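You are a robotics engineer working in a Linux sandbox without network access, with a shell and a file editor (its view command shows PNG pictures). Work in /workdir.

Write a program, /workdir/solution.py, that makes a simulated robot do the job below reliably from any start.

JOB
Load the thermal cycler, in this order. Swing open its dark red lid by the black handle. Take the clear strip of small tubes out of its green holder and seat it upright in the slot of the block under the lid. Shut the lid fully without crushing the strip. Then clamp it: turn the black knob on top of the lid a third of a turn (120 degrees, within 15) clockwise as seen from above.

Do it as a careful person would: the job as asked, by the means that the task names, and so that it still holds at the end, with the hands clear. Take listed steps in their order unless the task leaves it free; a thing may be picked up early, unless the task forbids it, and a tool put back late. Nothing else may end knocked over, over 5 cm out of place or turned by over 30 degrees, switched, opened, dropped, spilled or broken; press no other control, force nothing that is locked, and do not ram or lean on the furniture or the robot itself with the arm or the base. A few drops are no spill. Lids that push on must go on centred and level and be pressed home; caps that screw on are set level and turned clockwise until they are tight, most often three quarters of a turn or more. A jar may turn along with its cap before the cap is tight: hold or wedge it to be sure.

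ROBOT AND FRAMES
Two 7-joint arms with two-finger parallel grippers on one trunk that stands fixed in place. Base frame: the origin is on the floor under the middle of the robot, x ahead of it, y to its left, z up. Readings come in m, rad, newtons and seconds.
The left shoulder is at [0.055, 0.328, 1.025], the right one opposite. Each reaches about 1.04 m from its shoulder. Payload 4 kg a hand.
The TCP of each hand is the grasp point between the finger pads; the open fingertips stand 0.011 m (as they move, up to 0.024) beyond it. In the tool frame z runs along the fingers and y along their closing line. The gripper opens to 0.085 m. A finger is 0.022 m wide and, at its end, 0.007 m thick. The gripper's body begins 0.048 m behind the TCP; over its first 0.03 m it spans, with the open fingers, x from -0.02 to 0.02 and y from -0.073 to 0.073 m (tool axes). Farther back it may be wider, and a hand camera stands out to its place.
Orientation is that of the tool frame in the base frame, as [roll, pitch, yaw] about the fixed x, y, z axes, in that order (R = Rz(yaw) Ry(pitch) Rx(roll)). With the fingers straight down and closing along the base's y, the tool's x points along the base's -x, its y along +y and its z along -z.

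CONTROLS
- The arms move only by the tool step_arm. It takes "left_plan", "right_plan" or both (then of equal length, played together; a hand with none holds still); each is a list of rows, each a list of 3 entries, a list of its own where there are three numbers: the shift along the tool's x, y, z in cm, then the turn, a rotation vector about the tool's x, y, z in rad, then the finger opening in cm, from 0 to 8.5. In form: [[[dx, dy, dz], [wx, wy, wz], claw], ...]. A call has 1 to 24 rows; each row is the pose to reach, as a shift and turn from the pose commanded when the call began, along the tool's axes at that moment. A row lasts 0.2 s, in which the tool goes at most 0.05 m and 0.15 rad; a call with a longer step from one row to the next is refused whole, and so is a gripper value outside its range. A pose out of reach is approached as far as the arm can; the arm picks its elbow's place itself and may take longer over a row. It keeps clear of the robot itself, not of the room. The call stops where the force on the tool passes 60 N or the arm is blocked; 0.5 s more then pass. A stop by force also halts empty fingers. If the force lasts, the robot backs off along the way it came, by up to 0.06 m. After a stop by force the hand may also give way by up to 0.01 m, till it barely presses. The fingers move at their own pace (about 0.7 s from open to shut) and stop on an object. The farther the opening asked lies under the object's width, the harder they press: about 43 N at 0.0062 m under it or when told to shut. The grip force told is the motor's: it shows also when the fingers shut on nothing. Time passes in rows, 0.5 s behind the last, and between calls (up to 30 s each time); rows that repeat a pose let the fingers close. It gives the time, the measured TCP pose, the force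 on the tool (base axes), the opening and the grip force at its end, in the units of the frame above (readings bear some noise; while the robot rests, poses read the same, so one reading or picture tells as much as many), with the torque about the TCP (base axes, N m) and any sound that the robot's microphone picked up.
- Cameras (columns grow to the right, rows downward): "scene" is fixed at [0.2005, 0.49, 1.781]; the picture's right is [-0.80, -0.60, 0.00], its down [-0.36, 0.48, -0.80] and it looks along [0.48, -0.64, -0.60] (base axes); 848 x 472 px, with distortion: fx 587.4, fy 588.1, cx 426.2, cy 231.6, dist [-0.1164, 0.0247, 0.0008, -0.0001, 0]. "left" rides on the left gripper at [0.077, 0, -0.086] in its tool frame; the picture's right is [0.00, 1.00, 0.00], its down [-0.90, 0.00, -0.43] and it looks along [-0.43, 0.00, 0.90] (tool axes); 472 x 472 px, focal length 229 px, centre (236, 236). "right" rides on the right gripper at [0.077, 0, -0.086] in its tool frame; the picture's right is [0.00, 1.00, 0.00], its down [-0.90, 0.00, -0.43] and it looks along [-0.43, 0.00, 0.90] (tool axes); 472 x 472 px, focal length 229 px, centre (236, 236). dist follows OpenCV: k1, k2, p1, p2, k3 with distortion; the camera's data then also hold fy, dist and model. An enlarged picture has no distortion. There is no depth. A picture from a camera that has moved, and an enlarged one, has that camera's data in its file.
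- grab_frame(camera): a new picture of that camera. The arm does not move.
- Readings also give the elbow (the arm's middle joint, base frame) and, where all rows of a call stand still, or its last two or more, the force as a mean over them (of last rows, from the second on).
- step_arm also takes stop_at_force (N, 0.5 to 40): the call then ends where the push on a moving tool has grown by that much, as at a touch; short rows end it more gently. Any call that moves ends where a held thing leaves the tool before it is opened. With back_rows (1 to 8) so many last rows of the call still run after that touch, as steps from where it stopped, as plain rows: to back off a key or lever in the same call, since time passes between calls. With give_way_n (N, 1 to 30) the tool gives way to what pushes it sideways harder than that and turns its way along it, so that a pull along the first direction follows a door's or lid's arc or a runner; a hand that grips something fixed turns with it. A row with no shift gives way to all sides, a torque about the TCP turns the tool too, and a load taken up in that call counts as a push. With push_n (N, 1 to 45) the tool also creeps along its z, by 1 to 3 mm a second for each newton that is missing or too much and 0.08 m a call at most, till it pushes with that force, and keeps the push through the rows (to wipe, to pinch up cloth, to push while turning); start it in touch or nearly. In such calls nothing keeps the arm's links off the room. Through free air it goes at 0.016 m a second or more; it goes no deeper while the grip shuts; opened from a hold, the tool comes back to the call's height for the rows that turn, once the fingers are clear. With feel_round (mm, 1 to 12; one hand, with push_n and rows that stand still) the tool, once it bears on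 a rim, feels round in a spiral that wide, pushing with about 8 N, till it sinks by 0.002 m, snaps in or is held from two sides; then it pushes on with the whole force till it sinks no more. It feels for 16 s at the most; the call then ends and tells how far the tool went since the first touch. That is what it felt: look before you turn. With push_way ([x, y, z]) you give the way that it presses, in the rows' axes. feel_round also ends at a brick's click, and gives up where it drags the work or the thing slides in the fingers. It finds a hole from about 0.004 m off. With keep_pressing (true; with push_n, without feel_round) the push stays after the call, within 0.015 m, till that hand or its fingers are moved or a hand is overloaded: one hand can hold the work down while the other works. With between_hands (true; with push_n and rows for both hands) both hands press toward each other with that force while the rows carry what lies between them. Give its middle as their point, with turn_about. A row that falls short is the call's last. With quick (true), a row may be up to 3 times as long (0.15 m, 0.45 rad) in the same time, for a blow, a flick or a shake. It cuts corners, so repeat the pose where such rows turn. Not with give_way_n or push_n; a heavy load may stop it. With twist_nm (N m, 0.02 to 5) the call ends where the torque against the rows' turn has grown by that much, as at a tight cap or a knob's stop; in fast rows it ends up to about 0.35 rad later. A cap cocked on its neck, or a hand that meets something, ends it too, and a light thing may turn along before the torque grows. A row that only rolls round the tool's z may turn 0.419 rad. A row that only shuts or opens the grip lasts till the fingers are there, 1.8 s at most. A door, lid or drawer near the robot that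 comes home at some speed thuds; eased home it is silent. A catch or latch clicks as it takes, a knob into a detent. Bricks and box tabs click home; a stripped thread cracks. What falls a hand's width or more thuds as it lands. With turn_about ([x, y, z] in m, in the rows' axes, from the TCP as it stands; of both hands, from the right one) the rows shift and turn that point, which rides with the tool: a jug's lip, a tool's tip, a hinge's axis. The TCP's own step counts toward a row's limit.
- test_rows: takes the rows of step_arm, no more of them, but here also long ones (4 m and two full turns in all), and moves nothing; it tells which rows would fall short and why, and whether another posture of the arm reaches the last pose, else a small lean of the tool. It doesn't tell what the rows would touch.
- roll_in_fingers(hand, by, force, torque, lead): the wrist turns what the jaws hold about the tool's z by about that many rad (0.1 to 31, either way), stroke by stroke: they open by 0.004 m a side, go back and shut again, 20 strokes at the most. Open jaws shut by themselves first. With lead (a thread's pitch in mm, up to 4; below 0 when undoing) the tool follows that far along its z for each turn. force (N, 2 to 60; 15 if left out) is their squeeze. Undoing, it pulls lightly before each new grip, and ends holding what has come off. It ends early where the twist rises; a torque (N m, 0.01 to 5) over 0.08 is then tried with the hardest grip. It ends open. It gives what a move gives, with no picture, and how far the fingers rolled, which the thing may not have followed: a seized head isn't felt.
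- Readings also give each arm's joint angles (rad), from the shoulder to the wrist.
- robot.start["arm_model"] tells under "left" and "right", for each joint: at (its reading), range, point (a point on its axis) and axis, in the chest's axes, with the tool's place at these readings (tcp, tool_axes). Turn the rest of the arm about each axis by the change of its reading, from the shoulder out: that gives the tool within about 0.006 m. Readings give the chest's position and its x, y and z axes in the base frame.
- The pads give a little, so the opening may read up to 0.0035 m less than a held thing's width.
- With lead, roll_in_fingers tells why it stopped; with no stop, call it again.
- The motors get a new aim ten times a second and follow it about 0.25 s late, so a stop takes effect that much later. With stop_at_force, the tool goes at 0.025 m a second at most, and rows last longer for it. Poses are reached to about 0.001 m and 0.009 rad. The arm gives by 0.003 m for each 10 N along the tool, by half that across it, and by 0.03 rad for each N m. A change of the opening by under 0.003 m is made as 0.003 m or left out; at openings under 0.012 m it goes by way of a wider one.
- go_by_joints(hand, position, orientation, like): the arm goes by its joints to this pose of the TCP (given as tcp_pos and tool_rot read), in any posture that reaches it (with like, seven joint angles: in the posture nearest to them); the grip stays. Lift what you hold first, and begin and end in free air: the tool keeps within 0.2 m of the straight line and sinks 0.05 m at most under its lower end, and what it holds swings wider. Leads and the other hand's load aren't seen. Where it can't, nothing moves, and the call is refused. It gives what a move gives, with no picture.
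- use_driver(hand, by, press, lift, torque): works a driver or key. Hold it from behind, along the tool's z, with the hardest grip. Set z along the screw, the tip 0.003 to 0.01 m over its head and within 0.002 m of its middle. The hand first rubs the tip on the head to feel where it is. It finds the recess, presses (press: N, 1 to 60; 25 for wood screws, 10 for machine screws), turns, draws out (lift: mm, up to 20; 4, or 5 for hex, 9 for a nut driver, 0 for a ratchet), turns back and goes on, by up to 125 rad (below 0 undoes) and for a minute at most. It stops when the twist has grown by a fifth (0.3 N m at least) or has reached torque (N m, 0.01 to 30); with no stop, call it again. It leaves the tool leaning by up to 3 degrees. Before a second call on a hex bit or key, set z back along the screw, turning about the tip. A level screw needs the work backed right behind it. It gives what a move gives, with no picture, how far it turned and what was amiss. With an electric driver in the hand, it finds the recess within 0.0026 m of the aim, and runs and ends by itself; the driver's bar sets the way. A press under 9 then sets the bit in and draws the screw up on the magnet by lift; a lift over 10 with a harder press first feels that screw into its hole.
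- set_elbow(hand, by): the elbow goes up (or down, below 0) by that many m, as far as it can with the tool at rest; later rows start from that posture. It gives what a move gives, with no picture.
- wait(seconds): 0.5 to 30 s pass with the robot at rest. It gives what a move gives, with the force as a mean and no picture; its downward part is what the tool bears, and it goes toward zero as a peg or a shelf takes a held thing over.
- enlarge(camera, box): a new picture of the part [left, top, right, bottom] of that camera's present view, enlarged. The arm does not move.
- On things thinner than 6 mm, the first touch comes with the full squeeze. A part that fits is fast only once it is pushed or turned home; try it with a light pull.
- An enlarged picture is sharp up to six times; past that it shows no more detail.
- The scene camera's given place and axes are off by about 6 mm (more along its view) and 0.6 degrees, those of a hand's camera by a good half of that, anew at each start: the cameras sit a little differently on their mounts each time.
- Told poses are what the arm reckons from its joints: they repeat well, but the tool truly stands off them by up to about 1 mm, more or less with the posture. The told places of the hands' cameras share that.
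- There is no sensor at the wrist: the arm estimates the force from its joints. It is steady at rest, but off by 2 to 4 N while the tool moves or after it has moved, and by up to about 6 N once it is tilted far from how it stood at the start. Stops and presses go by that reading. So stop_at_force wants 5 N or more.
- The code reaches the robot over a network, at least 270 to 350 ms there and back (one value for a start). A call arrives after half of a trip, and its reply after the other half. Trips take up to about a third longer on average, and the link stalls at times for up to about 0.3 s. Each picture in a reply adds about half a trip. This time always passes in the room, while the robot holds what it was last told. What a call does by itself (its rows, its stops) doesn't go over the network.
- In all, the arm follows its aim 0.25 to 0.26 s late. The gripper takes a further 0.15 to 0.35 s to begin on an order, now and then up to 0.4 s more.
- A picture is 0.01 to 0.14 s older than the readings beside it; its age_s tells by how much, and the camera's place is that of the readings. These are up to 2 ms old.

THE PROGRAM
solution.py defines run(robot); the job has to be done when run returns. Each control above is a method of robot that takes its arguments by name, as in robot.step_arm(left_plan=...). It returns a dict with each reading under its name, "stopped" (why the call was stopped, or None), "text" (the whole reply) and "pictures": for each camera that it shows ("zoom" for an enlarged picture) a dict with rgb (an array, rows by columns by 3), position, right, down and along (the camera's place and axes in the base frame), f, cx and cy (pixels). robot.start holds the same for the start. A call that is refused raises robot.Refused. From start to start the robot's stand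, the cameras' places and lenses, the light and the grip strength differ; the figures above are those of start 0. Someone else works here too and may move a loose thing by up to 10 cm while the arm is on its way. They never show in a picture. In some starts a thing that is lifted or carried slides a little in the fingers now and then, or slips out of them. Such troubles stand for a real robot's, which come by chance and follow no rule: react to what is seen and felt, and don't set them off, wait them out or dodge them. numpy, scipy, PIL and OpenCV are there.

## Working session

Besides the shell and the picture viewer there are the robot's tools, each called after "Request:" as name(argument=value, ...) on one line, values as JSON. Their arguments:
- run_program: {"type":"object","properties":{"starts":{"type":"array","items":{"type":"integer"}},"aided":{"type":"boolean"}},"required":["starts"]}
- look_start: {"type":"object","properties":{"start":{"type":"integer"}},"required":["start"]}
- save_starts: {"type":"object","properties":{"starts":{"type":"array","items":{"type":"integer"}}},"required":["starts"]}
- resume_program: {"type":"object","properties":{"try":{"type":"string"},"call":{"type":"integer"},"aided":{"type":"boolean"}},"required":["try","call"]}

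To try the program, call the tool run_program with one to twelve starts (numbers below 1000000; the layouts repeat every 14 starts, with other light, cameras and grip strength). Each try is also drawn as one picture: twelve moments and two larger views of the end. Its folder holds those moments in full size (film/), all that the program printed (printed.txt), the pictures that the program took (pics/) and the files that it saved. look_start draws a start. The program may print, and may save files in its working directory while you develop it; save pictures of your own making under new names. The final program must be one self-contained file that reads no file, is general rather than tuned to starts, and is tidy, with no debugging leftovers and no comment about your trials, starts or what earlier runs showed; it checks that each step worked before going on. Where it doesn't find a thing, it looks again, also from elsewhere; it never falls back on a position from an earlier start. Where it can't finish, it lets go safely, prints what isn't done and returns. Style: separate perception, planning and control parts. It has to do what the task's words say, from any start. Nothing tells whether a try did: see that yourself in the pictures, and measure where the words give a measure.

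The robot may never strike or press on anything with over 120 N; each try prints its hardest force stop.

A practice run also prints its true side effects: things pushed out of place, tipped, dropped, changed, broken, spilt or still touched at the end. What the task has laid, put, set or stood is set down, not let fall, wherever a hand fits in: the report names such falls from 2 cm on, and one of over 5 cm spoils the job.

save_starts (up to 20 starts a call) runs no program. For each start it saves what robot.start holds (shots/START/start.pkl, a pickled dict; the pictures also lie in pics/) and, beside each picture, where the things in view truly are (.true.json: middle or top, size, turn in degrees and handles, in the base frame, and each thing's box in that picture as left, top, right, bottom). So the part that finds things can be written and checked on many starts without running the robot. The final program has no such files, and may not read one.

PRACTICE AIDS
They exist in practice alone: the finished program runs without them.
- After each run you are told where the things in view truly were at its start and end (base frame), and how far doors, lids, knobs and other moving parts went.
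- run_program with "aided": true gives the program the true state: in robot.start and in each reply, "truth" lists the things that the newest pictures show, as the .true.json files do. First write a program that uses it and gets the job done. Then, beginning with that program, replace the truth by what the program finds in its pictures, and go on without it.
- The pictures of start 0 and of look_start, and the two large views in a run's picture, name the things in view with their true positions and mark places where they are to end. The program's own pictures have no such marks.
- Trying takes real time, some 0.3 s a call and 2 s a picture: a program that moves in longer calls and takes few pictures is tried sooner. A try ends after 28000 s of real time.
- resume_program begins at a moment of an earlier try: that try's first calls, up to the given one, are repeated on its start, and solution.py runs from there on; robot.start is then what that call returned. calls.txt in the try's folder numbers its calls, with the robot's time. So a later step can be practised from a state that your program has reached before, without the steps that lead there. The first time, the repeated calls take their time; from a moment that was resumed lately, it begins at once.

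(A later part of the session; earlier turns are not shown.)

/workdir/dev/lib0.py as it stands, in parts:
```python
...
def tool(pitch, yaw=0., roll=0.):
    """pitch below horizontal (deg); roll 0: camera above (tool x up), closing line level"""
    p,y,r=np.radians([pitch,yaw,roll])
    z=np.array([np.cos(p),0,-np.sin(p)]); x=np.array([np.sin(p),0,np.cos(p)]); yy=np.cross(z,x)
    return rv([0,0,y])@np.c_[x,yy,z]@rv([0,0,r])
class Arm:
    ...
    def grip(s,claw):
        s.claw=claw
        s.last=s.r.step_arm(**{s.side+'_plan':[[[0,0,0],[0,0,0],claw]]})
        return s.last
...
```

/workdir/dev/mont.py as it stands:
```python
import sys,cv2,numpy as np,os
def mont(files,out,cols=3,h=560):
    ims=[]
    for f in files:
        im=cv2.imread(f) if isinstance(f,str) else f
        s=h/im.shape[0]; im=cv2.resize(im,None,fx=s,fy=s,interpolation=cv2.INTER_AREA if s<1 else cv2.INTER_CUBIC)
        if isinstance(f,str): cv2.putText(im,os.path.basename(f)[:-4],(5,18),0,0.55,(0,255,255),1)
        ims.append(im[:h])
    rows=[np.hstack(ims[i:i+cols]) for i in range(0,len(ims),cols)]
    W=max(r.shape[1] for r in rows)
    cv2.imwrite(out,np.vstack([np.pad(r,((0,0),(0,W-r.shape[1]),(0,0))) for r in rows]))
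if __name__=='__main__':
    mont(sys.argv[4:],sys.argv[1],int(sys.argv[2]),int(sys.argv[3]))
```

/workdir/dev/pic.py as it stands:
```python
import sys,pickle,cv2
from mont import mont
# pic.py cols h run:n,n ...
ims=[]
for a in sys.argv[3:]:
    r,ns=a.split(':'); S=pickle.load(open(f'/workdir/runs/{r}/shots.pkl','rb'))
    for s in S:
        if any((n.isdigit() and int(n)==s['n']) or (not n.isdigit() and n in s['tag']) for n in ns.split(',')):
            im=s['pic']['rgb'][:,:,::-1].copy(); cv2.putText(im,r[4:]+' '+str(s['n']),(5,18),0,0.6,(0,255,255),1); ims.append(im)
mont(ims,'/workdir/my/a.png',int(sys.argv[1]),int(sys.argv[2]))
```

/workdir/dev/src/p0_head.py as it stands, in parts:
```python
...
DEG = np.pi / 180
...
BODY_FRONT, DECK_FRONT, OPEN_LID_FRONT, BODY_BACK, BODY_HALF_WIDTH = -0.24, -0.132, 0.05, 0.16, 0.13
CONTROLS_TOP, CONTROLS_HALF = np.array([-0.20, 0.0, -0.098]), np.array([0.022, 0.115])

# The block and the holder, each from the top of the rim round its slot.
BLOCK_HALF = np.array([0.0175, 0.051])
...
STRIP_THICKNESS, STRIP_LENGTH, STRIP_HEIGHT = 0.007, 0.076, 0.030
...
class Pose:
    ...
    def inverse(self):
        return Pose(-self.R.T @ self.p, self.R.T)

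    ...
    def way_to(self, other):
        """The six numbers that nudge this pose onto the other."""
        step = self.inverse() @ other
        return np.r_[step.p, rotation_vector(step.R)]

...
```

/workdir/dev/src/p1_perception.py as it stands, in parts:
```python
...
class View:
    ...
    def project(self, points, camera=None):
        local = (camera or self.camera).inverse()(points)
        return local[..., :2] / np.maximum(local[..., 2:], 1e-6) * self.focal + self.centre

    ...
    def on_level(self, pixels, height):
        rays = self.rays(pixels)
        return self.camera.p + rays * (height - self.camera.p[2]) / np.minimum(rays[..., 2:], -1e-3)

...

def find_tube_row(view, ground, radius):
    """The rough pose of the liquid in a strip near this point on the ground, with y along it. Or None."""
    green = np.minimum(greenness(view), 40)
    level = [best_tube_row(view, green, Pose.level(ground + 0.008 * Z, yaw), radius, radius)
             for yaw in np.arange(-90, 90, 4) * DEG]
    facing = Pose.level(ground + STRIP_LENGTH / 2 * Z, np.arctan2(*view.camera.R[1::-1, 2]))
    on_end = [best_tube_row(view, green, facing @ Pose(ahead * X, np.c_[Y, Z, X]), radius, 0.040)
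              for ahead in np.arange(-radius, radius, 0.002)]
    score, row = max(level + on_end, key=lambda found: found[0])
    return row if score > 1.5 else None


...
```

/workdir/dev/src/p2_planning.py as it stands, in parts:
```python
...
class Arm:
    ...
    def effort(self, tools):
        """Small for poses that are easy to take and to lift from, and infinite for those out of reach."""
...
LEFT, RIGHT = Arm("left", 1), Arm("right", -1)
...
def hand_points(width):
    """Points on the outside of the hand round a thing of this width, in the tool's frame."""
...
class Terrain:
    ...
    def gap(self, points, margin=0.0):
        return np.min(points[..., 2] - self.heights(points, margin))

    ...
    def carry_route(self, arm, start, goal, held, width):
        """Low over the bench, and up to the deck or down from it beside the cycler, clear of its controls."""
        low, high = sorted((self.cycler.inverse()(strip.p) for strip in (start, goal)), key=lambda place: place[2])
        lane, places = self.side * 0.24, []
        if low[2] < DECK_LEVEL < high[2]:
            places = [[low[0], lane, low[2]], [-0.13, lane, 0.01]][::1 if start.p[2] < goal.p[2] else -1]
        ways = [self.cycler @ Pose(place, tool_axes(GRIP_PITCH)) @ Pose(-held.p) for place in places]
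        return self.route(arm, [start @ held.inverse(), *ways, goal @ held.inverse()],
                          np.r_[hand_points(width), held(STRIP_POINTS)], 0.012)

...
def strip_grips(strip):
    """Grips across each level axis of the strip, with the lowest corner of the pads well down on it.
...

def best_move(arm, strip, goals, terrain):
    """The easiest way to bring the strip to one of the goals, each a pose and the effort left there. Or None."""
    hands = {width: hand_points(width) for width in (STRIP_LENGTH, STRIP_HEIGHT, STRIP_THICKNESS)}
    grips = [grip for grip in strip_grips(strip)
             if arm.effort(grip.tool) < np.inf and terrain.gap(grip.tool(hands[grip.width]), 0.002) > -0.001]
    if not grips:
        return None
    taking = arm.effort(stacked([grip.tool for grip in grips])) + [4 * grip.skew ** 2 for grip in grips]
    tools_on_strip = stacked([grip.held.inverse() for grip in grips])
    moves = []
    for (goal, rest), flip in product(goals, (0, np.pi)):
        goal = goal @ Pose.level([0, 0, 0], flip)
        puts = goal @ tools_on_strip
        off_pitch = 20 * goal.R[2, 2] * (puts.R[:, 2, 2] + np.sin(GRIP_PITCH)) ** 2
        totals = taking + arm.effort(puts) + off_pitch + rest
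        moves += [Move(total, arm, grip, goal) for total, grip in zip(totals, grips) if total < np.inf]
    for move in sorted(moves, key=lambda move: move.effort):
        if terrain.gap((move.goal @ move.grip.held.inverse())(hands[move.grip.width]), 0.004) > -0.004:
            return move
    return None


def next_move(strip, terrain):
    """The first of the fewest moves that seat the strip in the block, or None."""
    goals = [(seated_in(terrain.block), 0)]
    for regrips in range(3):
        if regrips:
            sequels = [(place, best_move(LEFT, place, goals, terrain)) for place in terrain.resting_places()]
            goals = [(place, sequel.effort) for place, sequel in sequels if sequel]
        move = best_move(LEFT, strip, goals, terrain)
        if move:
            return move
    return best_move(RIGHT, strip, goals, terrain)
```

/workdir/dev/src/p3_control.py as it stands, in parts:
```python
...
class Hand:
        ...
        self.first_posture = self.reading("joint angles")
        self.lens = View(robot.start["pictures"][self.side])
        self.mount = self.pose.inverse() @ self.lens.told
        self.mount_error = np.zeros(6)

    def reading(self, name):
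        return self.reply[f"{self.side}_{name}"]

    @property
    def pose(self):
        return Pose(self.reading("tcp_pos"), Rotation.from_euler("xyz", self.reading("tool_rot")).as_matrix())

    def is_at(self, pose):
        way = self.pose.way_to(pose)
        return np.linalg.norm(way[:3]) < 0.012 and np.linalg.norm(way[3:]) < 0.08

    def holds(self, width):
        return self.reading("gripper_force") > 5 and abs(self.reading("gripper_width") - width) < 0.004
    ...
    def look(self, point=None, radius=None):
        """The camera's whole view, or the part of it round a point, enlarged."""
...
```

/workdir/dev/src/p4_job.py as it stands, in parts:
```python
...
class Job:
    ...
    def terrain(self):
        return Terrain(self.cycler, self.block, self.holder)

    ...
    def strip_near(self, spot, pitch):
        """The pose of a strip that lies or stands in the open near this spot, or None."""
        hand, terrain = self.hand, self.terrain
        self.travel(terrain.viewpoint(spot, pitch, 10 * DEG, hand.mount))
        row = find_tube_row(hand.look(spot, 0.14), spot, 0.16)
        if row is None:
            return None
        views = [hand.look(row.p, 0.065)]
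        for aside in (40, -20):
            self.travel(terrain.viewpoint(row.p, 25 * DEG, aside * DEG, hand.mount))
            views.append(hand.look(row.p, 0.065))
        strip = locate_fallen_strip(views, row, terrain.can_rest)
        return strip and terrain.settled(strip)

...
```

Request:
run_program(starts=[1,7,8,4,6,9], aided=true)

```text
start 1: the program ran to its end; ended at 136 s after 58 calls; force stops 0; side effects: strip was dropped, not set down; picture: runs/022_start1/film.png
truly, at the start (base frame, m): cycler lid middle [0.899, 0.09, 1.078], turned to -0.0 degrees (shut 0.0, open 95.0); reaction tube strip middle [0.61, -0.15, 0.929], turned -90.0 degrees; cycler clamp knob middle [0.9, 0.09, 1.108], turned to 0.0 degrees (shut 0.0, open 120.0); cuvette middle [0.64, 0.332, 0.939], turned -90.0 degrees; cuvette middle [0.64, 0.368, 0.939], turned -90.0 degrees; cuvette middle [0.64, 0.296, 0.939], turned -90.0 degrees; cuvette middle [0.64, 0.404, 0.939], turned -90.0 degrees; cuvette rack middle [0.64, 0.35, 0.921], turned -90.0 degrees; strip holder middle [0.61, -0.15, 0.917], turned -90.0 degrees; cycler cycles dial middle [0.693, 0.17, 0.981], turned to 0.0 degrees (shut 0.0, open 120.0); photometer power switch middle [0.696, 0.53, 0.97], turned to 7.0 degrees (shut -7.0, open 7.0); cycler start button middle [0.702, 0.095, 0.98], slid to -0.0 (shut 0.0, open 0.004); gel tank lid middle [0.795, -0.35, 0.976], turned to -0.0 degrees (shut 0.0, open 105.0)
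truly, at the end (base frame, m): cycler lid middle [1.021, 0.09, 1.168], turned to 77.0 degrees (shut 0.0, open 95.0); reaction tube strip middle [0.808, -0.106, 0.925], turned -79.0 degrees; cycler block top [0.89, 0.09, 1.043], turned -90.0 degrees; cycler cycles dial middle [0.693, 0.17, 0.981], turned to 0.0 degrees (shut 0.0, open 120.0); cycler start button middle [0.702, 0.095, 0.98], slid to -0.0 (shut 0.0, open 0.004); cycler stop button middle [0.702, 0.045, 0.98], slid to -0.0 (shut 0.0, open 0.004); cycler power switch middle [0.703, -0.008, 0.983], turned to 7.0 degrees (shut -7.0, open 7.0); cuvette middle [0.64, 0.296, 0.939], turned -90.0 degrees; cuvette middle [0.64, 0.332, 0.939], turned -90.0 degrees
truly, parts that move: cycler lid turns from 0 (shut) to 95 (open) degrees: -0 at the start, -0 to 77 on the way, 77 at the end; cycler clamp knob turns from 0 (shut) to 120 (open) degrees: 0 at the start, 0 to 0 on the way, 0 at the end; cycler cycles dial turns from 0 (shut) to 120 (open) degrees: 0 at the start, 0 to 0 on the way, 0 at the end; photometer power switch turns from -7 (shut) to 7 (open) degrees: 7 at the start, 7 to 7 on the way, 7 at the end; cycler start button slides from 0 (shut) to 4 (open) mm: -0 at the start, -0 to -0 on the way, -0 at the end; gel tank lid turns from 0 (shut) to 105 (open) degrees: -0 at the start, -0 to -0 on the way, -0 at the end; cycler stop button slides from 0 (shut) to 4 (open) mm: -0 at the start, -0 to -0 on the way, -0 at the end; cycler power switch turns from -7 (shut) to 7 (open) degrees: 7 at the start, 7 to 7 on the way, 7 at the end
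Stopped: the strip lies where neither hand can take it. Not done: seat the strip, shut the lid, turn the knob, clear the hand.

start 7: the program ran to its end; ended at 328 s after 134 calls; force stops 0; side effects: none; picture: runs/022_start7/film.png
truly, at the start (base frame, m): cycler lid middle [0.899, 0.09, 1.078], turned to -0.0 degrees (shut 0.0, open 95.0); reaction tube strip middle [0.61, -0.15, 0.929], turned -90.0 degrees; cycler clamp knob middle [0.9, 0.09, 1.108], turned to 0.0 degrees (shut 0.0, open 120.0); cuvette middle [0.64, 0.332, 0.939], turned -90.0 degrees; cuvette middle [0.64, 0.368, 0.939], turned -90.0 degrees; cuvette middle [0.64, 0.296, 0.939], turned -90.0 degrees; cuvette middle [0.64, 0.404, 0.939], turned -90.0 degrees; cuvette rack middle [0.64, 0.35, 0.921], turned -90.0 degrees; strip holder middle [0.61, -0.15, 0.917], turned -90.0 degrees; cycler cycles dial middle [0.693, 0.17, 0.981], turned to 0.0 degrees (shut 0.0, open 120.0); photometer power switch middle [0.696, 0.53, 0.97], turned to 7.0 degrees (shut -7.0, open 7.0); cycler start button middle [0.702, 0.095, 0.98], slid to -0.0 (shut 0.0, open 0.004); gel tank volts dial middle [0.77, -0.475, 0.985], turned to 0.0 degrees (shut 0.0, open 120.0); gel tank lid middle [0.795, -0.35, 0.976], turned to -0.0 degrees (shut 0.0, open 105.0)
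truly, at the end (base frame, m): cycler lid middle [0.899, 0.09, 1.078], turned to -0.0 degrees (shut 0.0, open 95.0); reaction tube strip middle [0.889, 0.09, 1.058], turned -90.0 degrees; cycler block top [0.89, 0.09, 1.043], turned -90.0 degrees; cycler clamp knob middle [0.9, 0.09, 1.108], turned to 120.0 degrees (shut 0.0, open 120.0); cycler start button middle [0.702, 0.095, 0.98], slid to -0.0 (shut 0.0, open 0.004); cycler stop button middle [0.702, 0.045, 0.98], slid to -0.0 (shut 0.0, open 0.004); cycler cycles dial middle [0.693, 0.17, 0.981], turned to 0.0 degrees (shut 0.0, open 120.0); cycler power switch middle [0.703, -0.008, 0.983], turned to 7.0 degrees (shut -7.0, open 7.0); thermal cycler middle [0.86, 0.09, 0.982], turned -90.0 degrees; cuvette middle [0.64, 0.296, 0.939], turned -90.0 degrees; cuvette middle [0.64, 0.332, 0.939], turned -90.0 degrees; tip box lid middle [0.95, 0.3, 0.962], turned -82.0 degrees; cuvette middle [0.64, 0.368, 0.939], turned -90.0 degrees; strip holder middle [0.61, -0.15, 0.917], turned -90.0 degrees; cuvette rack middle [0.64, 0.35, 0.921], turned -90.0 degrees; glass beaker middle [0.907, -0.165, 0.965], turned -81.0 degrees
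truly, parts that move: cycler lid turns from 0 (shut) to 95 (open) degrees: -0 at the start, -0 to 76.8 on the way, -0 at the end; cycler clamp knob turns from 0 (shut) to 120 (open) degrees: 0 at the start, 0 to 120 on the way, 120 at the end; cycler cycles dial turns from 0 (shut) to 120 (open) degrees: 0 at the start, 0 to 0 on the way, 0 at the end; photometer power switch turns from -7 (shut) to 7 (open) degrees: 7 at the start, 7 to 7 on the way, 7 at the end; cycler start button slides from 0 (shut) to 4 (open) mm: -0 at the start, -0 to -0 on the way, -0 at the end; gel tank volts dial turns from 0 (shut) to 120 (open) degrees: 0 at the start, 0 to 0 on the way, 0 at the end; gel tank lid turns from 0 (shut) to 105 (open) degrees: -0 at the start, -0 to -0 on the way, -0 at the end; cycler stop button slides from 0 (shut) to 4 (open) mm: -0 at the start, -0 to -0 on the way, -0 at the end
The strip is seated, and the lid is shut and clamped.

start 8: the program ran to its end; ended at 385 s after 159 calls; force stops 0; side effects: none; picture: runs/022_start8/film.png
truly, at the start (base frame, m): cycler lid middle [0.899, 0.14, 1.078], turned to -0.0 degrees (shut 0.0, open 95.0); reaction tube strip middle [0.61, -0.1, 0.929], turned -90.0 degrees; cycler clamp knob middle [0.9, 0.14, 1.108], turned to 0.0 degrees (shut 0.0, open 120.0); cuvette middle [0.64, 0.346, 0.939], turned -90.0 degrees; cuvette middle [0.64, 0.382, 0.939], turned -90.0 degrees; cuvette middle [0.64, 0.418, 0.939], turned -90.0 degrees; cuvette rack middle [0.64, 0.4, 0.921], turned -90.0 degrees; cuvette middle [0.64, 0.454, 0.939], turned -90.0 degrees; cycler cycles dial middle [0.693, 0.22, 0.981], turned to 0.0 degrees (shut 0.0, open 120.0); strip holder middle [0.61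, -0.1, 0.917], turned -90.0 degrees; cycler start button middle [0.702, 0.145, 0.98], slid to -0.0 (shut 0.0, open 0.004); gel tank volts dial middle [0.77, -0.425, 0.985], turned to 0.0 degrees (shut 0.0, open 120.0); cycler stop button middle [0.702, 0.095, 0.98], slid to -0.0 (shut 0.0, open 0.004); photometer power switch middle [0.696, 0.58, 0.97], turned to 7.0 degrees (shut -7.0, open 7.0); gel tank lid middle [0.795, -0.3, 0.976], turned to -0.0 degrees (shut 0.0, open 105.0)
truly, at the end (base frame, m): cycler lid middle [0.899, 0.14, 1.078], turned to -0.0 degrees (shut 0.0, open 95.0); reaction tube strip middle [0.888, 0.139, 1.058], turned 90.0 degrees; cycler block top [0.89, 0.14, 1.043], turned -90.0 degrees; cycler clamp knob middle [0.9, 0.14, 1.108], turned to 120.0 degrees (shut 0.0, open 120.0); cycler start button middle [0.702, 0.145, 0.98], slid to -0.0 (shut 0.0, open 0.004); cycler stop button middle [0.702, 0.095, 0.98], slid to -0.0 (shut 0.0, open 0.004); cycler cycles dial middle [0.693, 0.22, 0.981], turned to 0.0 degrees (shut 0.0, open 120.0); cycler power switch middle [0.703, 0.042, 0.983], turned to 7.0 degrees (shut -7.0, open 7.0); thermal cycler middle [0.86, 0.14, 0.982], turned -90.0 degrees; cuvette middle [0.64, 0.346, 0.939], turned -90.0 degrees; cuvette middle [0.64, 0.382, 0.939], turned -90.0 degrees; strip holder middle [0.61, -0.1, 0.917], turned -90.0 degrees; tip box lid middle [0.95, 0.35, 0.962], turned -82.0 degrees; cuvette middle [0.64, 0.418, 0.939], turned -90.0 degrees; cuvette rack middle [0.64, 0.4, 0.921], turned -90.0 degrees; glass beaker middle [0.9, -0.11, 0.965], turned -90.0 degrees
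truly, parts that move: cycler lid turns from 0 (shut) to 95 (open) degrees: -0 at the start, -0 to 78.9 on the way, -0 at the end; cycler clamp knob turns from 0 (shut) to 120 (open) degrees: 0 at the start, 0 to 120 on the way, 120 at the end; cycler cycles dial turns from 0 (shut) to 120 (open) degrees: 0 at the start, 0 to 0 on the way, 0 at the end; cycler start button slides from 0 (shut) to 4 (open) mm: -0 at the start, -0 to -0 on the way, -0 at the end; gel tank volts dial turns from 0 (shut) to 120 (open) degrees: 0 at the start, 0 to 0 on the way, 0 at the end; cycler stop button slides from 0 (shut) to 4 (open) mm: -0 at the start, -0 to -0 on the way, -0 at the end; photometer power switch turns from -7 (shut) to 7 (open) degrees: 7 at the start, 7 to 7 on the way, 7 at the end; gel tank lid turns from 0 (shut) to 105 (open) degrees: -0 at the start, -0 to -0 on the way, -0 at the end
The strip is seated, and the lid is shut and clamped.

start 4: the program ran to its end; ended at 1030 s after 315 calls; force stops 0; side effects: none; picture: runs/022_start4/film.png
truly, at the start (base frame, m): cycler lid middle [0.899, 0.09, 1.078], turned to -0.0 degrees (shut 0.0, open 95.0); reaction tube strip middle [0.61, -0.15, 0.929], turned -90.0 degrees; cycler clamp knob middle [0.9, 0.09, 1.108], turned to 0.0 degrees (shut 0.0, open 120.0); cuvette middle [0.64, 0.332, 0.939], turned -90.0 degrees; cuvette middle [0.64, 0.368, 0.939], turned -90.0 degrees; cuvette middle [0.64, 0.296, 0.939], turned -90.0 degrees; cuvette middle [0.64, 0.404, 0.939], turned -90.0 degrees; cuvette rack middle [0.64, 0.35, 0.921], turned -90.0 degrees; strip holder middle [0.61, -0.15, 0.917], turned -90.0 degrees; cycler cycles dial middle [0.693, 0.17, 0.981],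 turned to 0.0 degrees (shut 0.0, open 120.0); photometer power switch middle [0.696, 0.53, 0.97], turned to 7.0 degrees (shut -7.0, open 7.0); cycler start button middle [0.702, 0.095, 0.98], slid to -0.0 (shut 0.0, open 0.004); gel tank volts dial middle [0.77, -0.475, 0.985], turned to 0.0 degrees (shut 0.0, open 120.0); gel tank lid middle [0.795, -0.35, 0.976], turned to -0.0 degrees (shut 0.0, open 105.0)
truly, at the end (base frame, m): cycler lid middle [1.021, 0.09, 1.168], turned to 77.0 degrees (shut 0.0, open 95.0); reaction tube strip middle [0.869, -0.234, 0.913], turned -109.0 degrees; cycler block top [0.89, 0.09, 1.043], turned -90.0 degrees; cycler cycles dial middle [0.693, 0.17, 0.981], turned to 0.0 degrees (shut 0.0, open 120.0); cycler start button middle [0.702, 0.095, 0.98], slid to -0.0 (shut 0.0, open 0.004); cycler stop button middle [0.702, 0.045, 0.98], slid to -0.0 (shut 0.0, open 0.004); cycler power switch middle [0.703, -0.008, 0.983], turned to 7.0 degrees (shut -7.0, open 7.0); cuvette middle [0.64, 0.296, 0.939], turned -90.0 degrees; cuvette middle [0.64, 0.332, 0.939], turned -90.0 degrees
truly, parts that move: cycler lid turns from 0 (shut) to 95 (open) degrees: -0 at the start, -0 to 77 on the way, 77 at the end; cycler clamp knob turns from 0 (shut) to 120 (open) degrees: 0 at the start, 0 to 0 on the way, 0 at the end; cycler cycles dial turns from 0 (shut) to 120 (open) degrees: 0 at the start, 0 to 0 on the way, 0 at the end; photometer power switch turns from -7 (shut) to 7 (open) degrees: 7 at the start, 7 to 7 on the way, 7 at the end; cycler start button slides from 0 (shut) to 4 (open) mm: -0 at the start, -0 to -0 on the way, -0 at the end; gel tank volts dial turns from 0 (shut) to 120 (open) degrees: 0 at the start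, 0 to 0 on the way, 0 at the end; gel tank lid turns from 0 (shut) to 105 (open) degrees: -0 at the start, -0 to -0 on the way, -0 at the end; cycler stop button slides from 0 (shut) to 4 (open) mm: -0 at the start, -0 to -0 on the way, -0 at the end
Stopped: the strip could not be seated. Not done: seat the strip, shut the lid, turn the knob, clear the hand.

start 6: the program ran to its end; ended at 246 s after 88 calls; force stops 0; side effects: none; picture: runs/022_start6/film.png
truly, at the start (base frame, m): cycler lid middle [0.849, 0.09, 1.078], turned to -0.0 degrees (shut 0.0, open 95.0); reaction tube strip middle [0.56, -0.15, 0.929], turned -90.0 degrees; cycler clamp knob middle [0.85, 0.09, 1.108], turned to 0.0 degrees (shut 0.0, open 120.0); cuvette middle [0.59, 0.332, 0.939], turned -90.0 degrees; cuvette middle [0.59, 0.368, 0.939], turned -90.0 degrees; cuvette middle [0.59, 0.296, 0.939], turned -90.0 degrees; cuvette middle [0.59, 0.404, 0.939], turned -90.0 degrees; cuvette rack middle [0.59, 0.35, 0.921], turned -90.0 degrees; strip holder middle [0.56, -0.15, 0.917], turned -90.0 degrees; cycler cycles dial middle [0.643, 0.17, 0.981], turned to 0.0 degrees (shut 0.0, open 120.0); photometer power switch middle [0.646, 0.53, 0.97], turned to 7.0 degrees (shut -7.0, open 7.0); gel tank volts dial middle [0.72, -0.475, 0.985], turned to 0.0 degrees (shut 0.0, open 120.0); gel tank lid middle [0.745, -0.35, 0.976], turned to -0.0 degrees (shut 0.0, open 105.0); gel tank run button middle [0.72, -0.54, 0.978], slid to -0.0 (shut 0.0, open 0.004)
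truly, at the end (base frame, m): cycler lid middle [0.971, 0.09, 1.168], turned to 77.1 degrees (shut 0.0, open 95.0); reaction tube strip middle [0.732, -0.134, 0.913], turned 116.0 degrees; cycler block top [0.84, 0.09, 1.043], turned -90.0 degrees; cycler cycles dial middle [0.643, 0.17, 0.981], turned to 0.0 degrees (shut 0.0, open 120.0); cycler start button middle [0.652, 0.095, 0.98], slid to -0.0 (shut 0.0, open 0.004); cycler stop button middle [0.652, 0.045, 0.98], slid to -0.0 (shut 0.0, open 0.004); cycler power switch middle [0.653, -0.008, 0.983], turned to 7.0 degrees (shut -7.0, open 7.0); gel tray middle [0.59, -0.71, 0.925], turned -90.0 degrees
truly, parts that move: cycler lid turns from 0 (shut) to 95 (open) degrees: -0 at the start, -0 to 77.1 on the way, 77.1 at the end; cycler clamp knob turns from 0 (shut) to 120 (open) degrees: 0 at the start, 0 to 0 on the way, 0 at the end; cycler cycles dial turns from 0 (shut) to 120 (open) degrees: 0 at the start, 0 to 0 on the way, 0 at the end; photometer power switch turns from -7 (shut) to 7 (open) degrees: 7 at the start, 7 to 7 on the way, 7 at the end; gel tank volts dial turns from 0 (shut) to 120 (open) degrees: 0 at the start, 0 to 0 on the way, 0 at the end; gel tank lid turns from 0 (shut) to 105 (open) degrees: -0 at the start, -0 to -0 on the way, -0 at the end; gel tank run button slides from 0 (shut) to 4 (open) mm: -0 at the start, -0 to -0 on the way, -0 at the end; cycler start button slides from 0 (shut) to 4 (open) mm: -0 at the start, -0 to -0 on the way, -0 at the end
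Stopped: the strip lies where neither hand can take it. Not done: seat the strip, shut the lid, turn the knob, clear the hand.

start 9: the program ran to its end; ended at 186 s after 95 calls; force stops 0; side effects: none; picture: runs/022_start9/film.png
truly, at the start (base frame, m): cycler lid middle [0.849, 0.09, 1.078], turned to -0.0 degrees (shut 0.0, open 95.0); reaction tube strip middle [0.56, -0.15, 0.929], turned -90.0 degrees; cycler clamp knob middle [0.85, 0.09, 1.108], turned to 0.0 degrees (shut 0.0, open 120.0); cuvette middle [0.59, 0.332, 0.939], turned -90.0 degrees; cuvette middle [0.59, 0.368, 0.939], turned -90.0 degrees; cuvette middle [0.59, 0.296, 0.939], turned -90.0 degrees; cuvette middle [0.59, 0.404, 0.939], turned -90.0 degrees; cuvette rack middle [0.59, 0.35, 0.921], turned -90.0 degrees; strip holder middle [0.56, -0.15, 0.917], turned -90.0 degrees; cycler cycles dial middle [0.643, 0.17, 0.981], turned to 0.0 degrees (shut 0.0, open 120.0); cycler start button middle [0.652, 0.095, 0.98], slid to -0.0 (shut 0.0, open 0.004); gel tank volts dial middle [0.72, -0.475, 0.985], turned to 0.0 degrees (shut 0.0, open 120.0); gel tank lid middle [0.745, -0.35, 0.976], turned to -0.0 degrees (shut 0.0, open 105.0); photometer read button middle [0.635, 0.62, 0.961], slid to -0.0 (shut 0.0, open 0.004); cycler stop button middle [0.652, 0.045, 0.98], slid to -0.0 (shut 0.0, open 0.004); gel tank run button middle [0.72, -0.54, 0.978], slid to -0.0 (shut 0.0, open 0.004)
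truly, at the end (base frame, m): cycler lid middle [0.849, 0.09, 1.078], turned to -0.0 degrees (shut 0.0, open 95.0); reaction tube strip middle [0.841, 0.09, 1.058], turned -90.0 degrees; cycler block top [0.84, 0.09, 1.043], turned -90.0 degrees; cycler clamp knob middle [0.85, 0.09, 1.108], turned to 120.0 degrees (shut 0.0, open 120.0); cycler start button middle [0.652, 0.095, 0.98], slid to -0.0 (shut 0.0, open 0.004); cycler stop button middle [0.652, 0.045, 0.98], slid to -0.0 (shut 0.0, open 0.004); cycler cycles dial middle [0.643, 0.17, 0.981], turned to 0.0 degrees (shut 0.0, open 120.0); cycler power switch middle [0.653, -0.008, 0.983], turned to 7.0 degrees (shut -7.0, open 7.0); thermal cycler middle [0.81, 0.09, 0.982], turned -90.0 degrees; tip box lid middle [0.9, 0.3, 0.962], turned -82.0 degrees; strip holder middle [0.56, -0.15, 0.917], turned -90.0 degrees; glass beaker middle [0.85, -0.16, 0.965], turned -90.0 degrees; pipette tip box middle [0.9, 0.3, 0.936], turned -82.0 degrees; gel tray middle [0.59, -0.71, 0.925], turned -90.0 degrees
truly, parts that move: cycler lid turns from 0 (shut) to 95 (open) degrees: -0 at the start, -0 to 78.8 on the way, -0 at the end; cycler clamp knob turns from 0 (shut) to 120 (open) degrees: 0 at the start, 0 to 120 on the way, 120 at the end; cycler cycles dial turns from 0 (shut) to 120 (open) degrees: 0 at the start, 0 to 0 on the way, 0 at the end; cycler start button slides from 0 (shut) to 4 (open) mm: -0 at the start, -0 to -0 on the way, -0 at the end; gel tank volts dial turns from 0 (shut) to 120 (open) degrees: 0 at the start, 0 to 0 on the way, 0 at the end; gel tank lid turns from 0 (shut) to 105 (open) degrees: -0 at the start, -0 to -0 on the way, -0 at the end; photometer read button slides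 from 0 (shut) to 4 (open) mm: -0 at the start, -0 to -0 on the way, -0 at the end; cycler stop button slides from 0 (shut) to 4 (open) mm: -0 at the start, -0 to -0 on the way, -0 at the end
The strip is seated, and the lid is shut and clamped.
```

```bash
cd /workdir/dev; for s in 7 6 1; do echo == $s; ./lg3 022_start$s | head -32; done; echo == 4;  ./lg3 022_start4 | head -36
```

```text
== 7
##### DROP at row 15 of 23
38 seat/carry_to l t72 [ 817.2 -42.4 1104.2] w 85.1 0.1 
45 strip_near ([0.84, -0.2, 0.913], 120.0, 90)
 = settled middle [ 829.8 -185.4 910.9] up [-0.85, -0.52, -0.0]
 = next_move MOVE left w0.03 sk15 e1.71 grip [ 808.6 -157.4 931.3] z[ 0.6 -0.6 -0.6] x[ 0.4 -0.4 0.8] goal [594. 56.8 910.9] up[-0
51 pick_up l t120 [ 807.2 -156.8 928. ] w 59.8 0.1 
52 pick_up l t122 [ 806.8 -157.5 930.5] w 26.2 0.5 
53 pick_up l t123 [ 807.8 -157.1 957.4] w 25.9 0.0 
60 strip_near ([0.841, -0.199, 0.913], 119.0, 90)
 = settled middle [ 839.7 -200. 910.9] up [-0.88, -0.48, -0.0]
 = next_move MOVE left w0.03 sk15 e1.91 grip [ 829. -188.9 930. ] z[ 0.6 -0.6 -0.5] x[ 0.3 -0.4 0.9] goal [594. 56.8 910.9] up[-0.
66 pick_up l t171 [ 828.6 -188.7 930.2] w 60.5 0.1 
67 pick_up l t173 [ 829. -188.8 931.7] w 31.5 22.6 
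68 pick_up l t175 [ 828.6 -188.5 961.1] w 31.5 22.2 
69 put_down/carry_to l t179 [588.8 78.9 946.5] w 31.5 23.0 
70 put_down l t183 [589.2 77.9 931.7] w 31.1 22.1 stopped in row 12 (left hand): t
71 put_down l t184 [589. 78. 931.7] w 31.1 22.3 stopped in row 4 (left hand): th
80 strip_near ([0.603, 0.071, 0.913], 141.0, 90)
 = settled middle [602.9 71.4 910.9] up [-0.63, -0.78, -0.0]
 = next_move MOVE left w0.076 sk0 e0.98 grip [596.1 63. 926.6] z[ 0.3 0.4 -0.9] x[-0.5 -0.7 -0.5] goal [ 891.6 88.6 1070.9] up[0. 
86 pick_up l t226 [596.4 63.3 926.9] w 84.7 0.0 
87 pick_up l t228 [596.4 63.2 927. ] w 75.9 18.2 
88 pick_up l t230 [596.6 63.4 957.1] w 75.9 18.0 
89 seat/see_held ([0.603, 0.073, 0.943], 141.0, 90)
 = locate_strip [594. 60.8 939.5] r[ 41.7 -86.6 39.5]
90 seat/carry_to l t236 [ 578.1 -125.2 967.2] w 75.9 18.6 
91 seat/carry_to l t242 [ 873.5 88.4 1097. ] w 75.9 18.4 
92 seat/carry_to l t244 [ 873.9 89.6 1096.3] w 75.9 18.1 
93 seat/see_held ([0.891, 0.091, 1.09], -90.0, 2)
 = locate_strip [ 892.1 89.9 1101.4] r[ -0.9 -0.4 179.3]
94 seat l t246 [ 873.2 89.1 1085.8] w 75.9 18.2 
95 seat/see_held ([0.89, 0.091, 1.08], -90.0, 2)
== 6
##### DROP at row 17 of 23
38 seat/carry_to l t73 [ 786.9 1.4 1108.3] w 85.2 0.0 heard: thud
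45 strip_near ([0.732, -0.134, 0.913], 116.0, 90)
 = settled middle [ 696.2 63.3 1031.3] up [-0.89, -0.04, 0.45]
 = next_move MOVE left w0.076 sk0 e1.09 grip [ 685.3 62.8 1052.7] z[ 0.6 0. -0.8] x[0.8 0. 0.6] goal [546.1 83.6 914.2] up[-0.3 1.
49 pick_up l t110 [ 685.2 63.1 1052.9] w 85.2 0.0 
50 pick_up l t111 [ 685.1 63.2 1052.5] w 72.0 0.0 
51 pick_up l t113 [ 685. 63.5 1082.6] w 72.0 0.1 
58 strip_near ([0.732, -0.134, 0.913], 116.0, 90)
 = settled middle [ 695.1 99.5 1032.6] up [-0.74, -0.04, 0.67]
 = next_move MOVE left w0.076 sk0 e1.30 grip [ 689.2 99.4 1055.8] z[ 0.4 0. -0.9] x[0.9 0.1 0.4] goal [546.1 83.6 914.2] up[-0.3 1
62 pick_up l t156 [ 688.9 99.9 1056.1] w 85.2 0.1 
63 pick_up l t157 [ 688.7 99.8 1056.2] w 72.0 0.1 
64 pick_up l t159 [ 688.9 99.6 1087. ] w 72.0 0.1 
71 strip_near ([0.732, -0.134, 0.913], 116.0, 90)
 = settled middle [ 699.4 81.6 1034.1] up [-0.5, -0.06, 0.87]
 = next_move MOVE left w0.076 sk0 e3.21 grip [ 685.8 80. 1057.2] z[ 0.9 0.1 -0.5] x[0.5 0.1 0.9] goal [549.9 69.1 940.7] up[0. 0. 
75 pick_up l t198 [ 685.4 80.3 1056.6] w 85.2 0.0 
76 pick_up l t200 [ 685.5 80.5 1057. ] w 72.0 0.1 
77 pick_up l t202 [ 685.7 80.3 1086.6] w 72.0 0.1 
84 strip_near ([0.732, -0.134, 0.913], 116.0, 90)
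 = settled middle [ 701.7 125.3 1030.3] up [0.25, -0.06, 0.97]
 = next_move None
87 let_go l t243 [ 550.3 149.7 1299.6] w 85.2 0.0 
88 let_go l t246 [ 509. 149.7 1328.6] w 85.2 0.2 
== 1
##### DROP at row 16 of 23
38 seat/carry_to l t74 [ 826.4 -19. 1109.1] w 85.2 0.1 heard: thud
 = find_tube_row None
 = find_tube_row None
53 strip_near ([0.808, -0.106, 0.925], -79.0, 0)
 = settled middle [ 805.7 -107.6 925.7] up [-0.0, -0.0, 1.0]
 = next_move None
57 let_go l t133 [ 550.4 149.8 1299.5] w 85.2 0.0 
58 let_go l t136 [ 509.2 150.5 1328.1] w 85.2 0.2 
== 4
##### DROP at row 16 of 23
37 seat/carry_to l t71 [ 827.8 -17.9 1109.2] w 85.3 0.0 
 = find_tube_row None
57 strip_near ([0.869, -0.234, 0.913], -109.0, 90)
 = settled middle [ 867.9 -232.3 914.2] up [0.95, -0.32, -0.0]
 = next_move MOVE right w0.076 sk0 e1.20 grip [ 864. -231. 929.5] z[ 0.7 -0.2 -0.6] x[ 0.6 -0.2 0.8] goal [609.6 81. 914.2] up[0.7
65 pick_up/travel r t154 [ 862.6 -228.2 963.9] w 85.5 1.8 
66 pick_up r t156 [ 862.3 -227. 963.1] w 85.3 0.1 stopped in row 2 (right hand): t
67 pick_up r t157 [ 862.8 -226.7 963. ] w 85.3 0.1 stopped in row 2 (right hand): t
68 pick_up r t158 [ 863.3 -228.8 993.9] w 85.3 0.1 
80 strip_near ([0.869, -0.234, 0.913], -109.0, 90)
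 = settled middle [ 868.1 -232.9 914.2] up [0.95, -0.32, -0.0]
 = next_move MOVE right w0.076 sk0 e1.20 grip [ 864.2 -231.5 929.5] z[ 0.7 -0.2 -0.6] x[ 0.6 -0.2 0.8] goal [609.6 81. 914.2] up[0
88 pick_up/travel r t235 [ 863.1 -226.7 964. ] w 85.5 2.0 
89 pick_up r t236 [ 863.3 -226.3 963.4] w 85.3 0.0 stopped in row 2 (right hand): t
90 pick_up r t237 [ 863.9 -226.1 963.4] w 85.3 0.0 stopped in row 2 (right hand): t
91 pick_up r t239 [ 864.4 -230. 993.7] w 85.3 0.2 
103 strip_near ([0.869, -0.234, 0.913], -109.0, 90)
 = settled middle [ 868.2 -232.8 914.2] up [0.95, -0.32, -0.0]
 = next_move MOVE right w0.076 sk0 e1.21 grip [ 864.3 -231.5 929.5] z[ 0.7 -0.2 -0.6] x[ 0.6 -0.2 0.8] goal [609.6 81. 914.2] up[0
111 pick_up/travel r t322 [ 862.9 -227.9 963.2] w 85.5 1.8 
112 pick_up r t323 [ 862.6 -227. 963.2] w 85.3 0.8 stopped in row 2 (right hand): t
113 pick_up r t324 [ 863.3 -226.7 963.2] w 85.3 0.1 stopped in row 2 (right hand): t
114 pick_up r t326 [ 862.8 -227.1 993.4] w 85.3 0.0 
126 strip_near ([0.869, -0.234, 0.913], -109.0, 90)
 = settled middle [ 868.3 -233.2 914.2] up [0.94, -0.33, -0.0]
 = next_move MOVE right w0.076 sk0 e1.21 grip [ 864.4 -231.9 929.5] z[ 0.7 -0.3 -0.6] x[ 0.6 -0.2 0.8] goal [609.6 81. 914.2] up[0
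134 pick_up/travel r t402 [ 865.5 -229.4 963.8] w 85.5 1.7 
135 pick_up r t403 [ 865.2 -228.1 963.1] w 85.3 0.1 stopped in row 2 (right hand): t
136 pick_up r t404 [ 865.6 -227.7 963. ] w 85.3 0.0 stopped in row 2 (right hand): t
137 pick_up r t406 [ 865.3 -230.2 992.7] w 85.3 0.1 
149 strip_near ([0.869, -0.234, 0.913], -109.0, 90)
 = settled middle [ 868.1 -233. 914.2] up [0.95, -0.33, -0.0]
 = next_move MOVE right w0.076 sk0 e1.21 grip [ 864.2 -231.6 929.5] z[ 0.7 -0.2 -0.6] x[ 0.6 -0.2 0.8] goal [609.6 81. 914.2] up[0
157 pick_up/travel r t485 [ 864.2 -228.8 963.8] w 85.5 1.3 
158 pick_up r t487 [ 864.4 -228.2 963. ] w 85.3 0.1 stopped in row 2 (right hand): t
```

View /workdir/runs/022_start7/film.png

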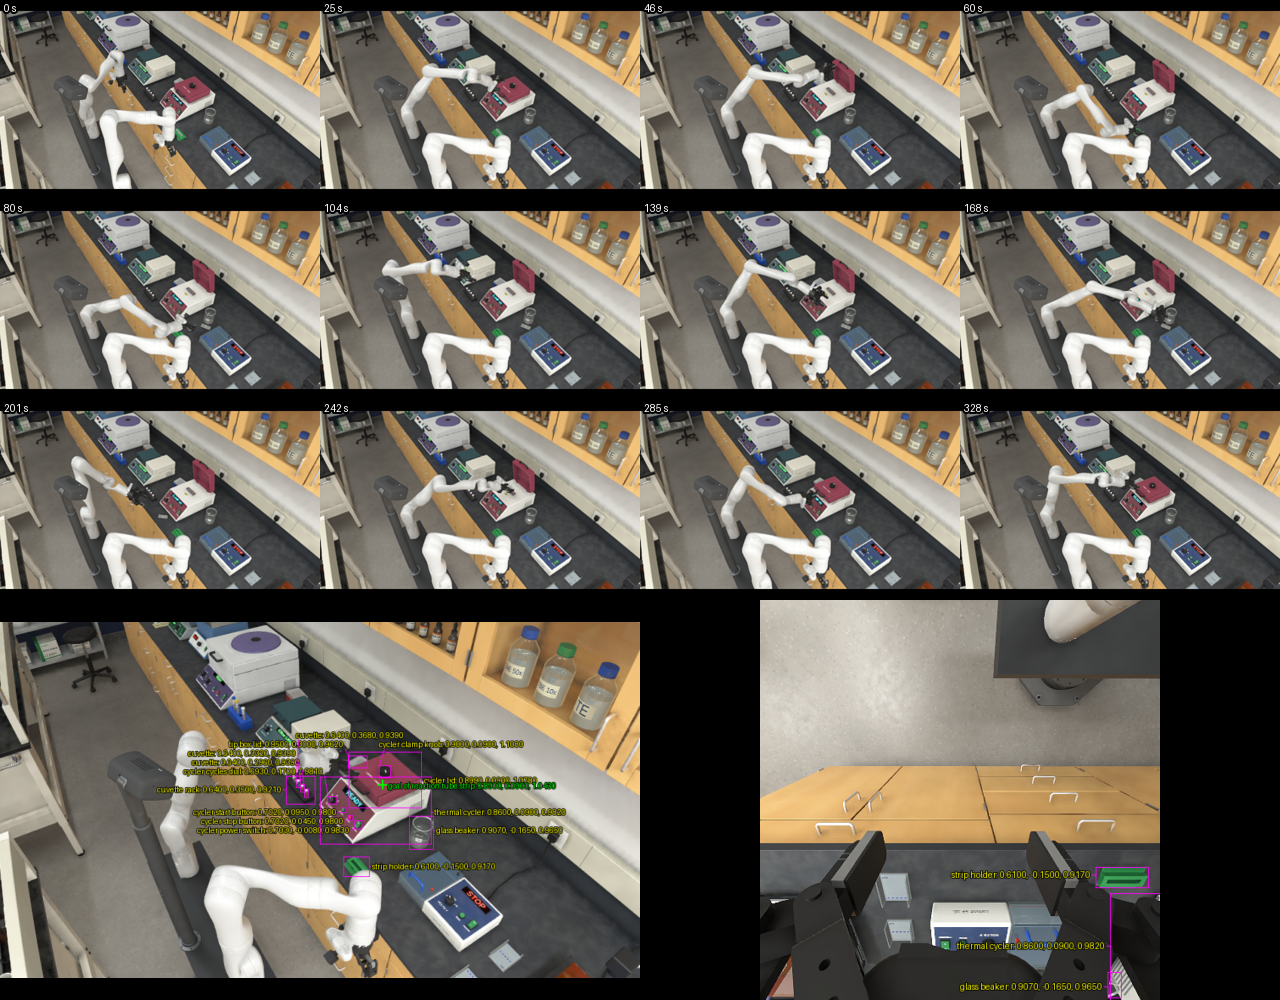

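```bash
cd /workdir/dev; grep -n 'strip_near enlarge' ../runs/022_start6/log.txt | head -4 | cut -c1-100; python pic.py 3 400 022_start6:40,41,43
```

```text
51:40 load_strip/make_move/find_strip/strip_near enlarge left ([0.732, -0.134, 0.913], 116.0, 90)
53:41 load_strip/make_move/find_strip/strip_near enlarge left ([0.732, -0.134, 0.913], 116.0, 90)
55:43 load_strip/make_move/find_strip/strip_near enlarge left ([0.732, -0.134, 0.913], 116.0, 90)
57:45 load_strip/make_move/find_strip/strip_near enlarge left ([0.732, -0.134, 0.913], 116.0, 90)
```

View /workdir/my/a.png

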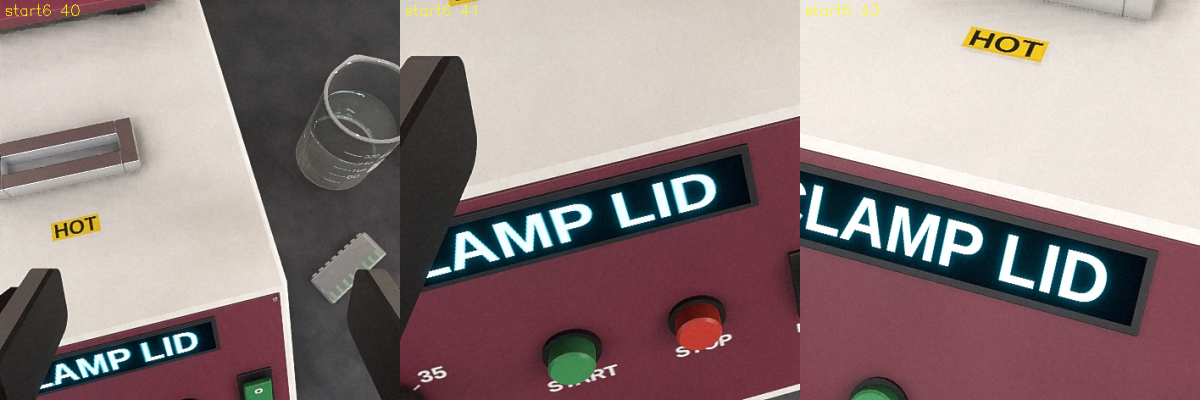

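```bash
cd /workdir/dev; python - <<'E'
def sub(f,a,b):
    s=open(f).read(); assert s.count(a)==1,(f,a,s.count(a)); open(f,'w').write(s.replace(a,b))
P0,P1,P2,P3,P4=['src/'+n for n in('p0_head.py','p1_perception.py','p2_planning.py','p3_control.py','p4_job.py')]
sub(P0,'''CONTROLS_TOP, CONTROLS_HALF = np.array([-0.20, 0.0, -0.098]), np.array([0.022, 0.115])
''','''CONTROLS_TOP, CONTROLS_HALF = np.array([-0.20, 0.0, -0.098]), np.array([0.022, 0.115])
DISPLAY, DISPLAY_HALF = np.array([-0.146, 0.0, -0.070]), np.array([0.02, 0.115])
''')
sub(P0,'''    @property
    def yaw(self):''','''    def is_near(self, other, distance, angle):
        way = self.way_to(other)
        return np.linalg.norm(way[:3]) < distance and np.linalg.norm(way[3:]) < angle

    @property
    def yaw(self):''')
sub(P1,'''def find_tube_row(view, ground, radius):''','''def is_on_display(view, cycler, point):
    """Whether the point is seen where the cycler's display is, whose letters resemble a row of tubes."""
    behind = view.on_level(view.project(point), cycler(DISPLAY)[2])
    return np.all(np.abs(cycler.inverse()(behind) - DISPLAY)[:2] < DISPLAY_HALF)


def find_tube_row(view, cycler, ground, radius):''')
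sub(P1,'''    score, row = max(level + on_end, key=lambda found: found[0])
    return row if score > 1.5 else None''','''    rows = sorted(level + on_end, key=lambda found: -found[0])
    return next((row for score, row in rows if score > 1.5 and not is_on_display(view, cycler, row.p)), None)''')
sub(P2,'[-0.13, lane, 0.01]','[-0.19, lane, 0.01]')
sub(P2,'''def best_move(arm, strip, goals, terrain):
    """The easiest way to bring the strip to one of the goals, each a pose and the effort left there. Or None."""
    hands = {width: hand_points(width) for width in (STRIP_LENGTH, STRIP_HEIGHT, STRIP_THICKNESS)}
    grips = [grip for grip in strip_grips(strip)
             if arm.effort(grip.tool) < np.inf and terrain.gap(grip.tool(hands[grip.width]), 0.002) > -0.001]''',
'''def best_move(arm, strip, goals, terrain, blocked=()):
    """The easiest way to bring the strip to one of the goals, each a pose and the effort left there. Or None."""
    hands = {width: hand_points(width) for width in (STRIP_LENGTH, STRIP_HEIGHT, STRIP_THICKNESS)}
    grips = [grip for grip in strip_grips(strip)
             if arm.effort(grip.tool) < np.inf and terrain.gap(grip.tool(hands[grip.width]), 0.002) > -0.001
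             and not any(grip.tool.is_near(tool, 0.015, 22 * DEG) for tool in blocked)]''')
sub(P2,'''def next_move(strip, terrain):
    """The first of the fewest moves that seat the strip in the block, or None."""''','''def next_move(strip, terrain, blocked):
    """The first of the fewest moves that seat the strip in the block, shunning blocked grips. Or None."""''')
sub(P2,'move = best_move(LEFT, strip, goals, terrain)','move = best_move(LEFT, strip, goals, terrain, blocked)')
sub(P2,'best_move(RIGHT, strip, goals, terrain)','best_move(RIGHT, strip, goals, terrain, blocked)')
sub(P3,'''        way = self.pose.way_to(pose)
        return np.linalg.norm(way[:3]) < 0.012 and np.linalg.norm(way[3:]) < 0.08''','''        return self.pose.is_near(pose, 0.012, 0.08)''')
sub(P4,'find_tube_row(hand.look(spot, 0.14), spot, 0.16)','find_tube_row(hand.look(spot, 0.14), self.cycler, spot, 0.16)')
E
grep -n 'def pick_up' -A16 src/p4_job.py
```

```text
214:    def pick_up(self, strip, grip):
215-        """Take the strip and lift it clear. False if it is not in the fingers then."""
216-        hand = self.hand
217-        self.width = grip.width
218-        self.travel(grip.tool.shifted(LIFT * Z), opening_for(grip.width))
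219-        in_place = hand.feel_to(grip.tool, 6)
220-        if in_place and stands_in(strip, self.holder):
221-            seen = locate_strip(hand.look(strip.p, 0.06), strip)
222-            in_place = seen and np.linalg.norm(seen.p - strip.p) < 0.005
223-        if in_place:
224-            hand.set_claw(grip.width - 0.004)
225-            self.held = hand.pose.inverse() @ grip.tool @ grip.held
226-        hand.follow([hand.pose.shifted(LIFT * Z)], stride=0.01)
227-        return self.still_holds()
228-
229-    def carry_to(self, goal):
230-        """Bring the held strip to a pose. False if it is lost on the way."""
```

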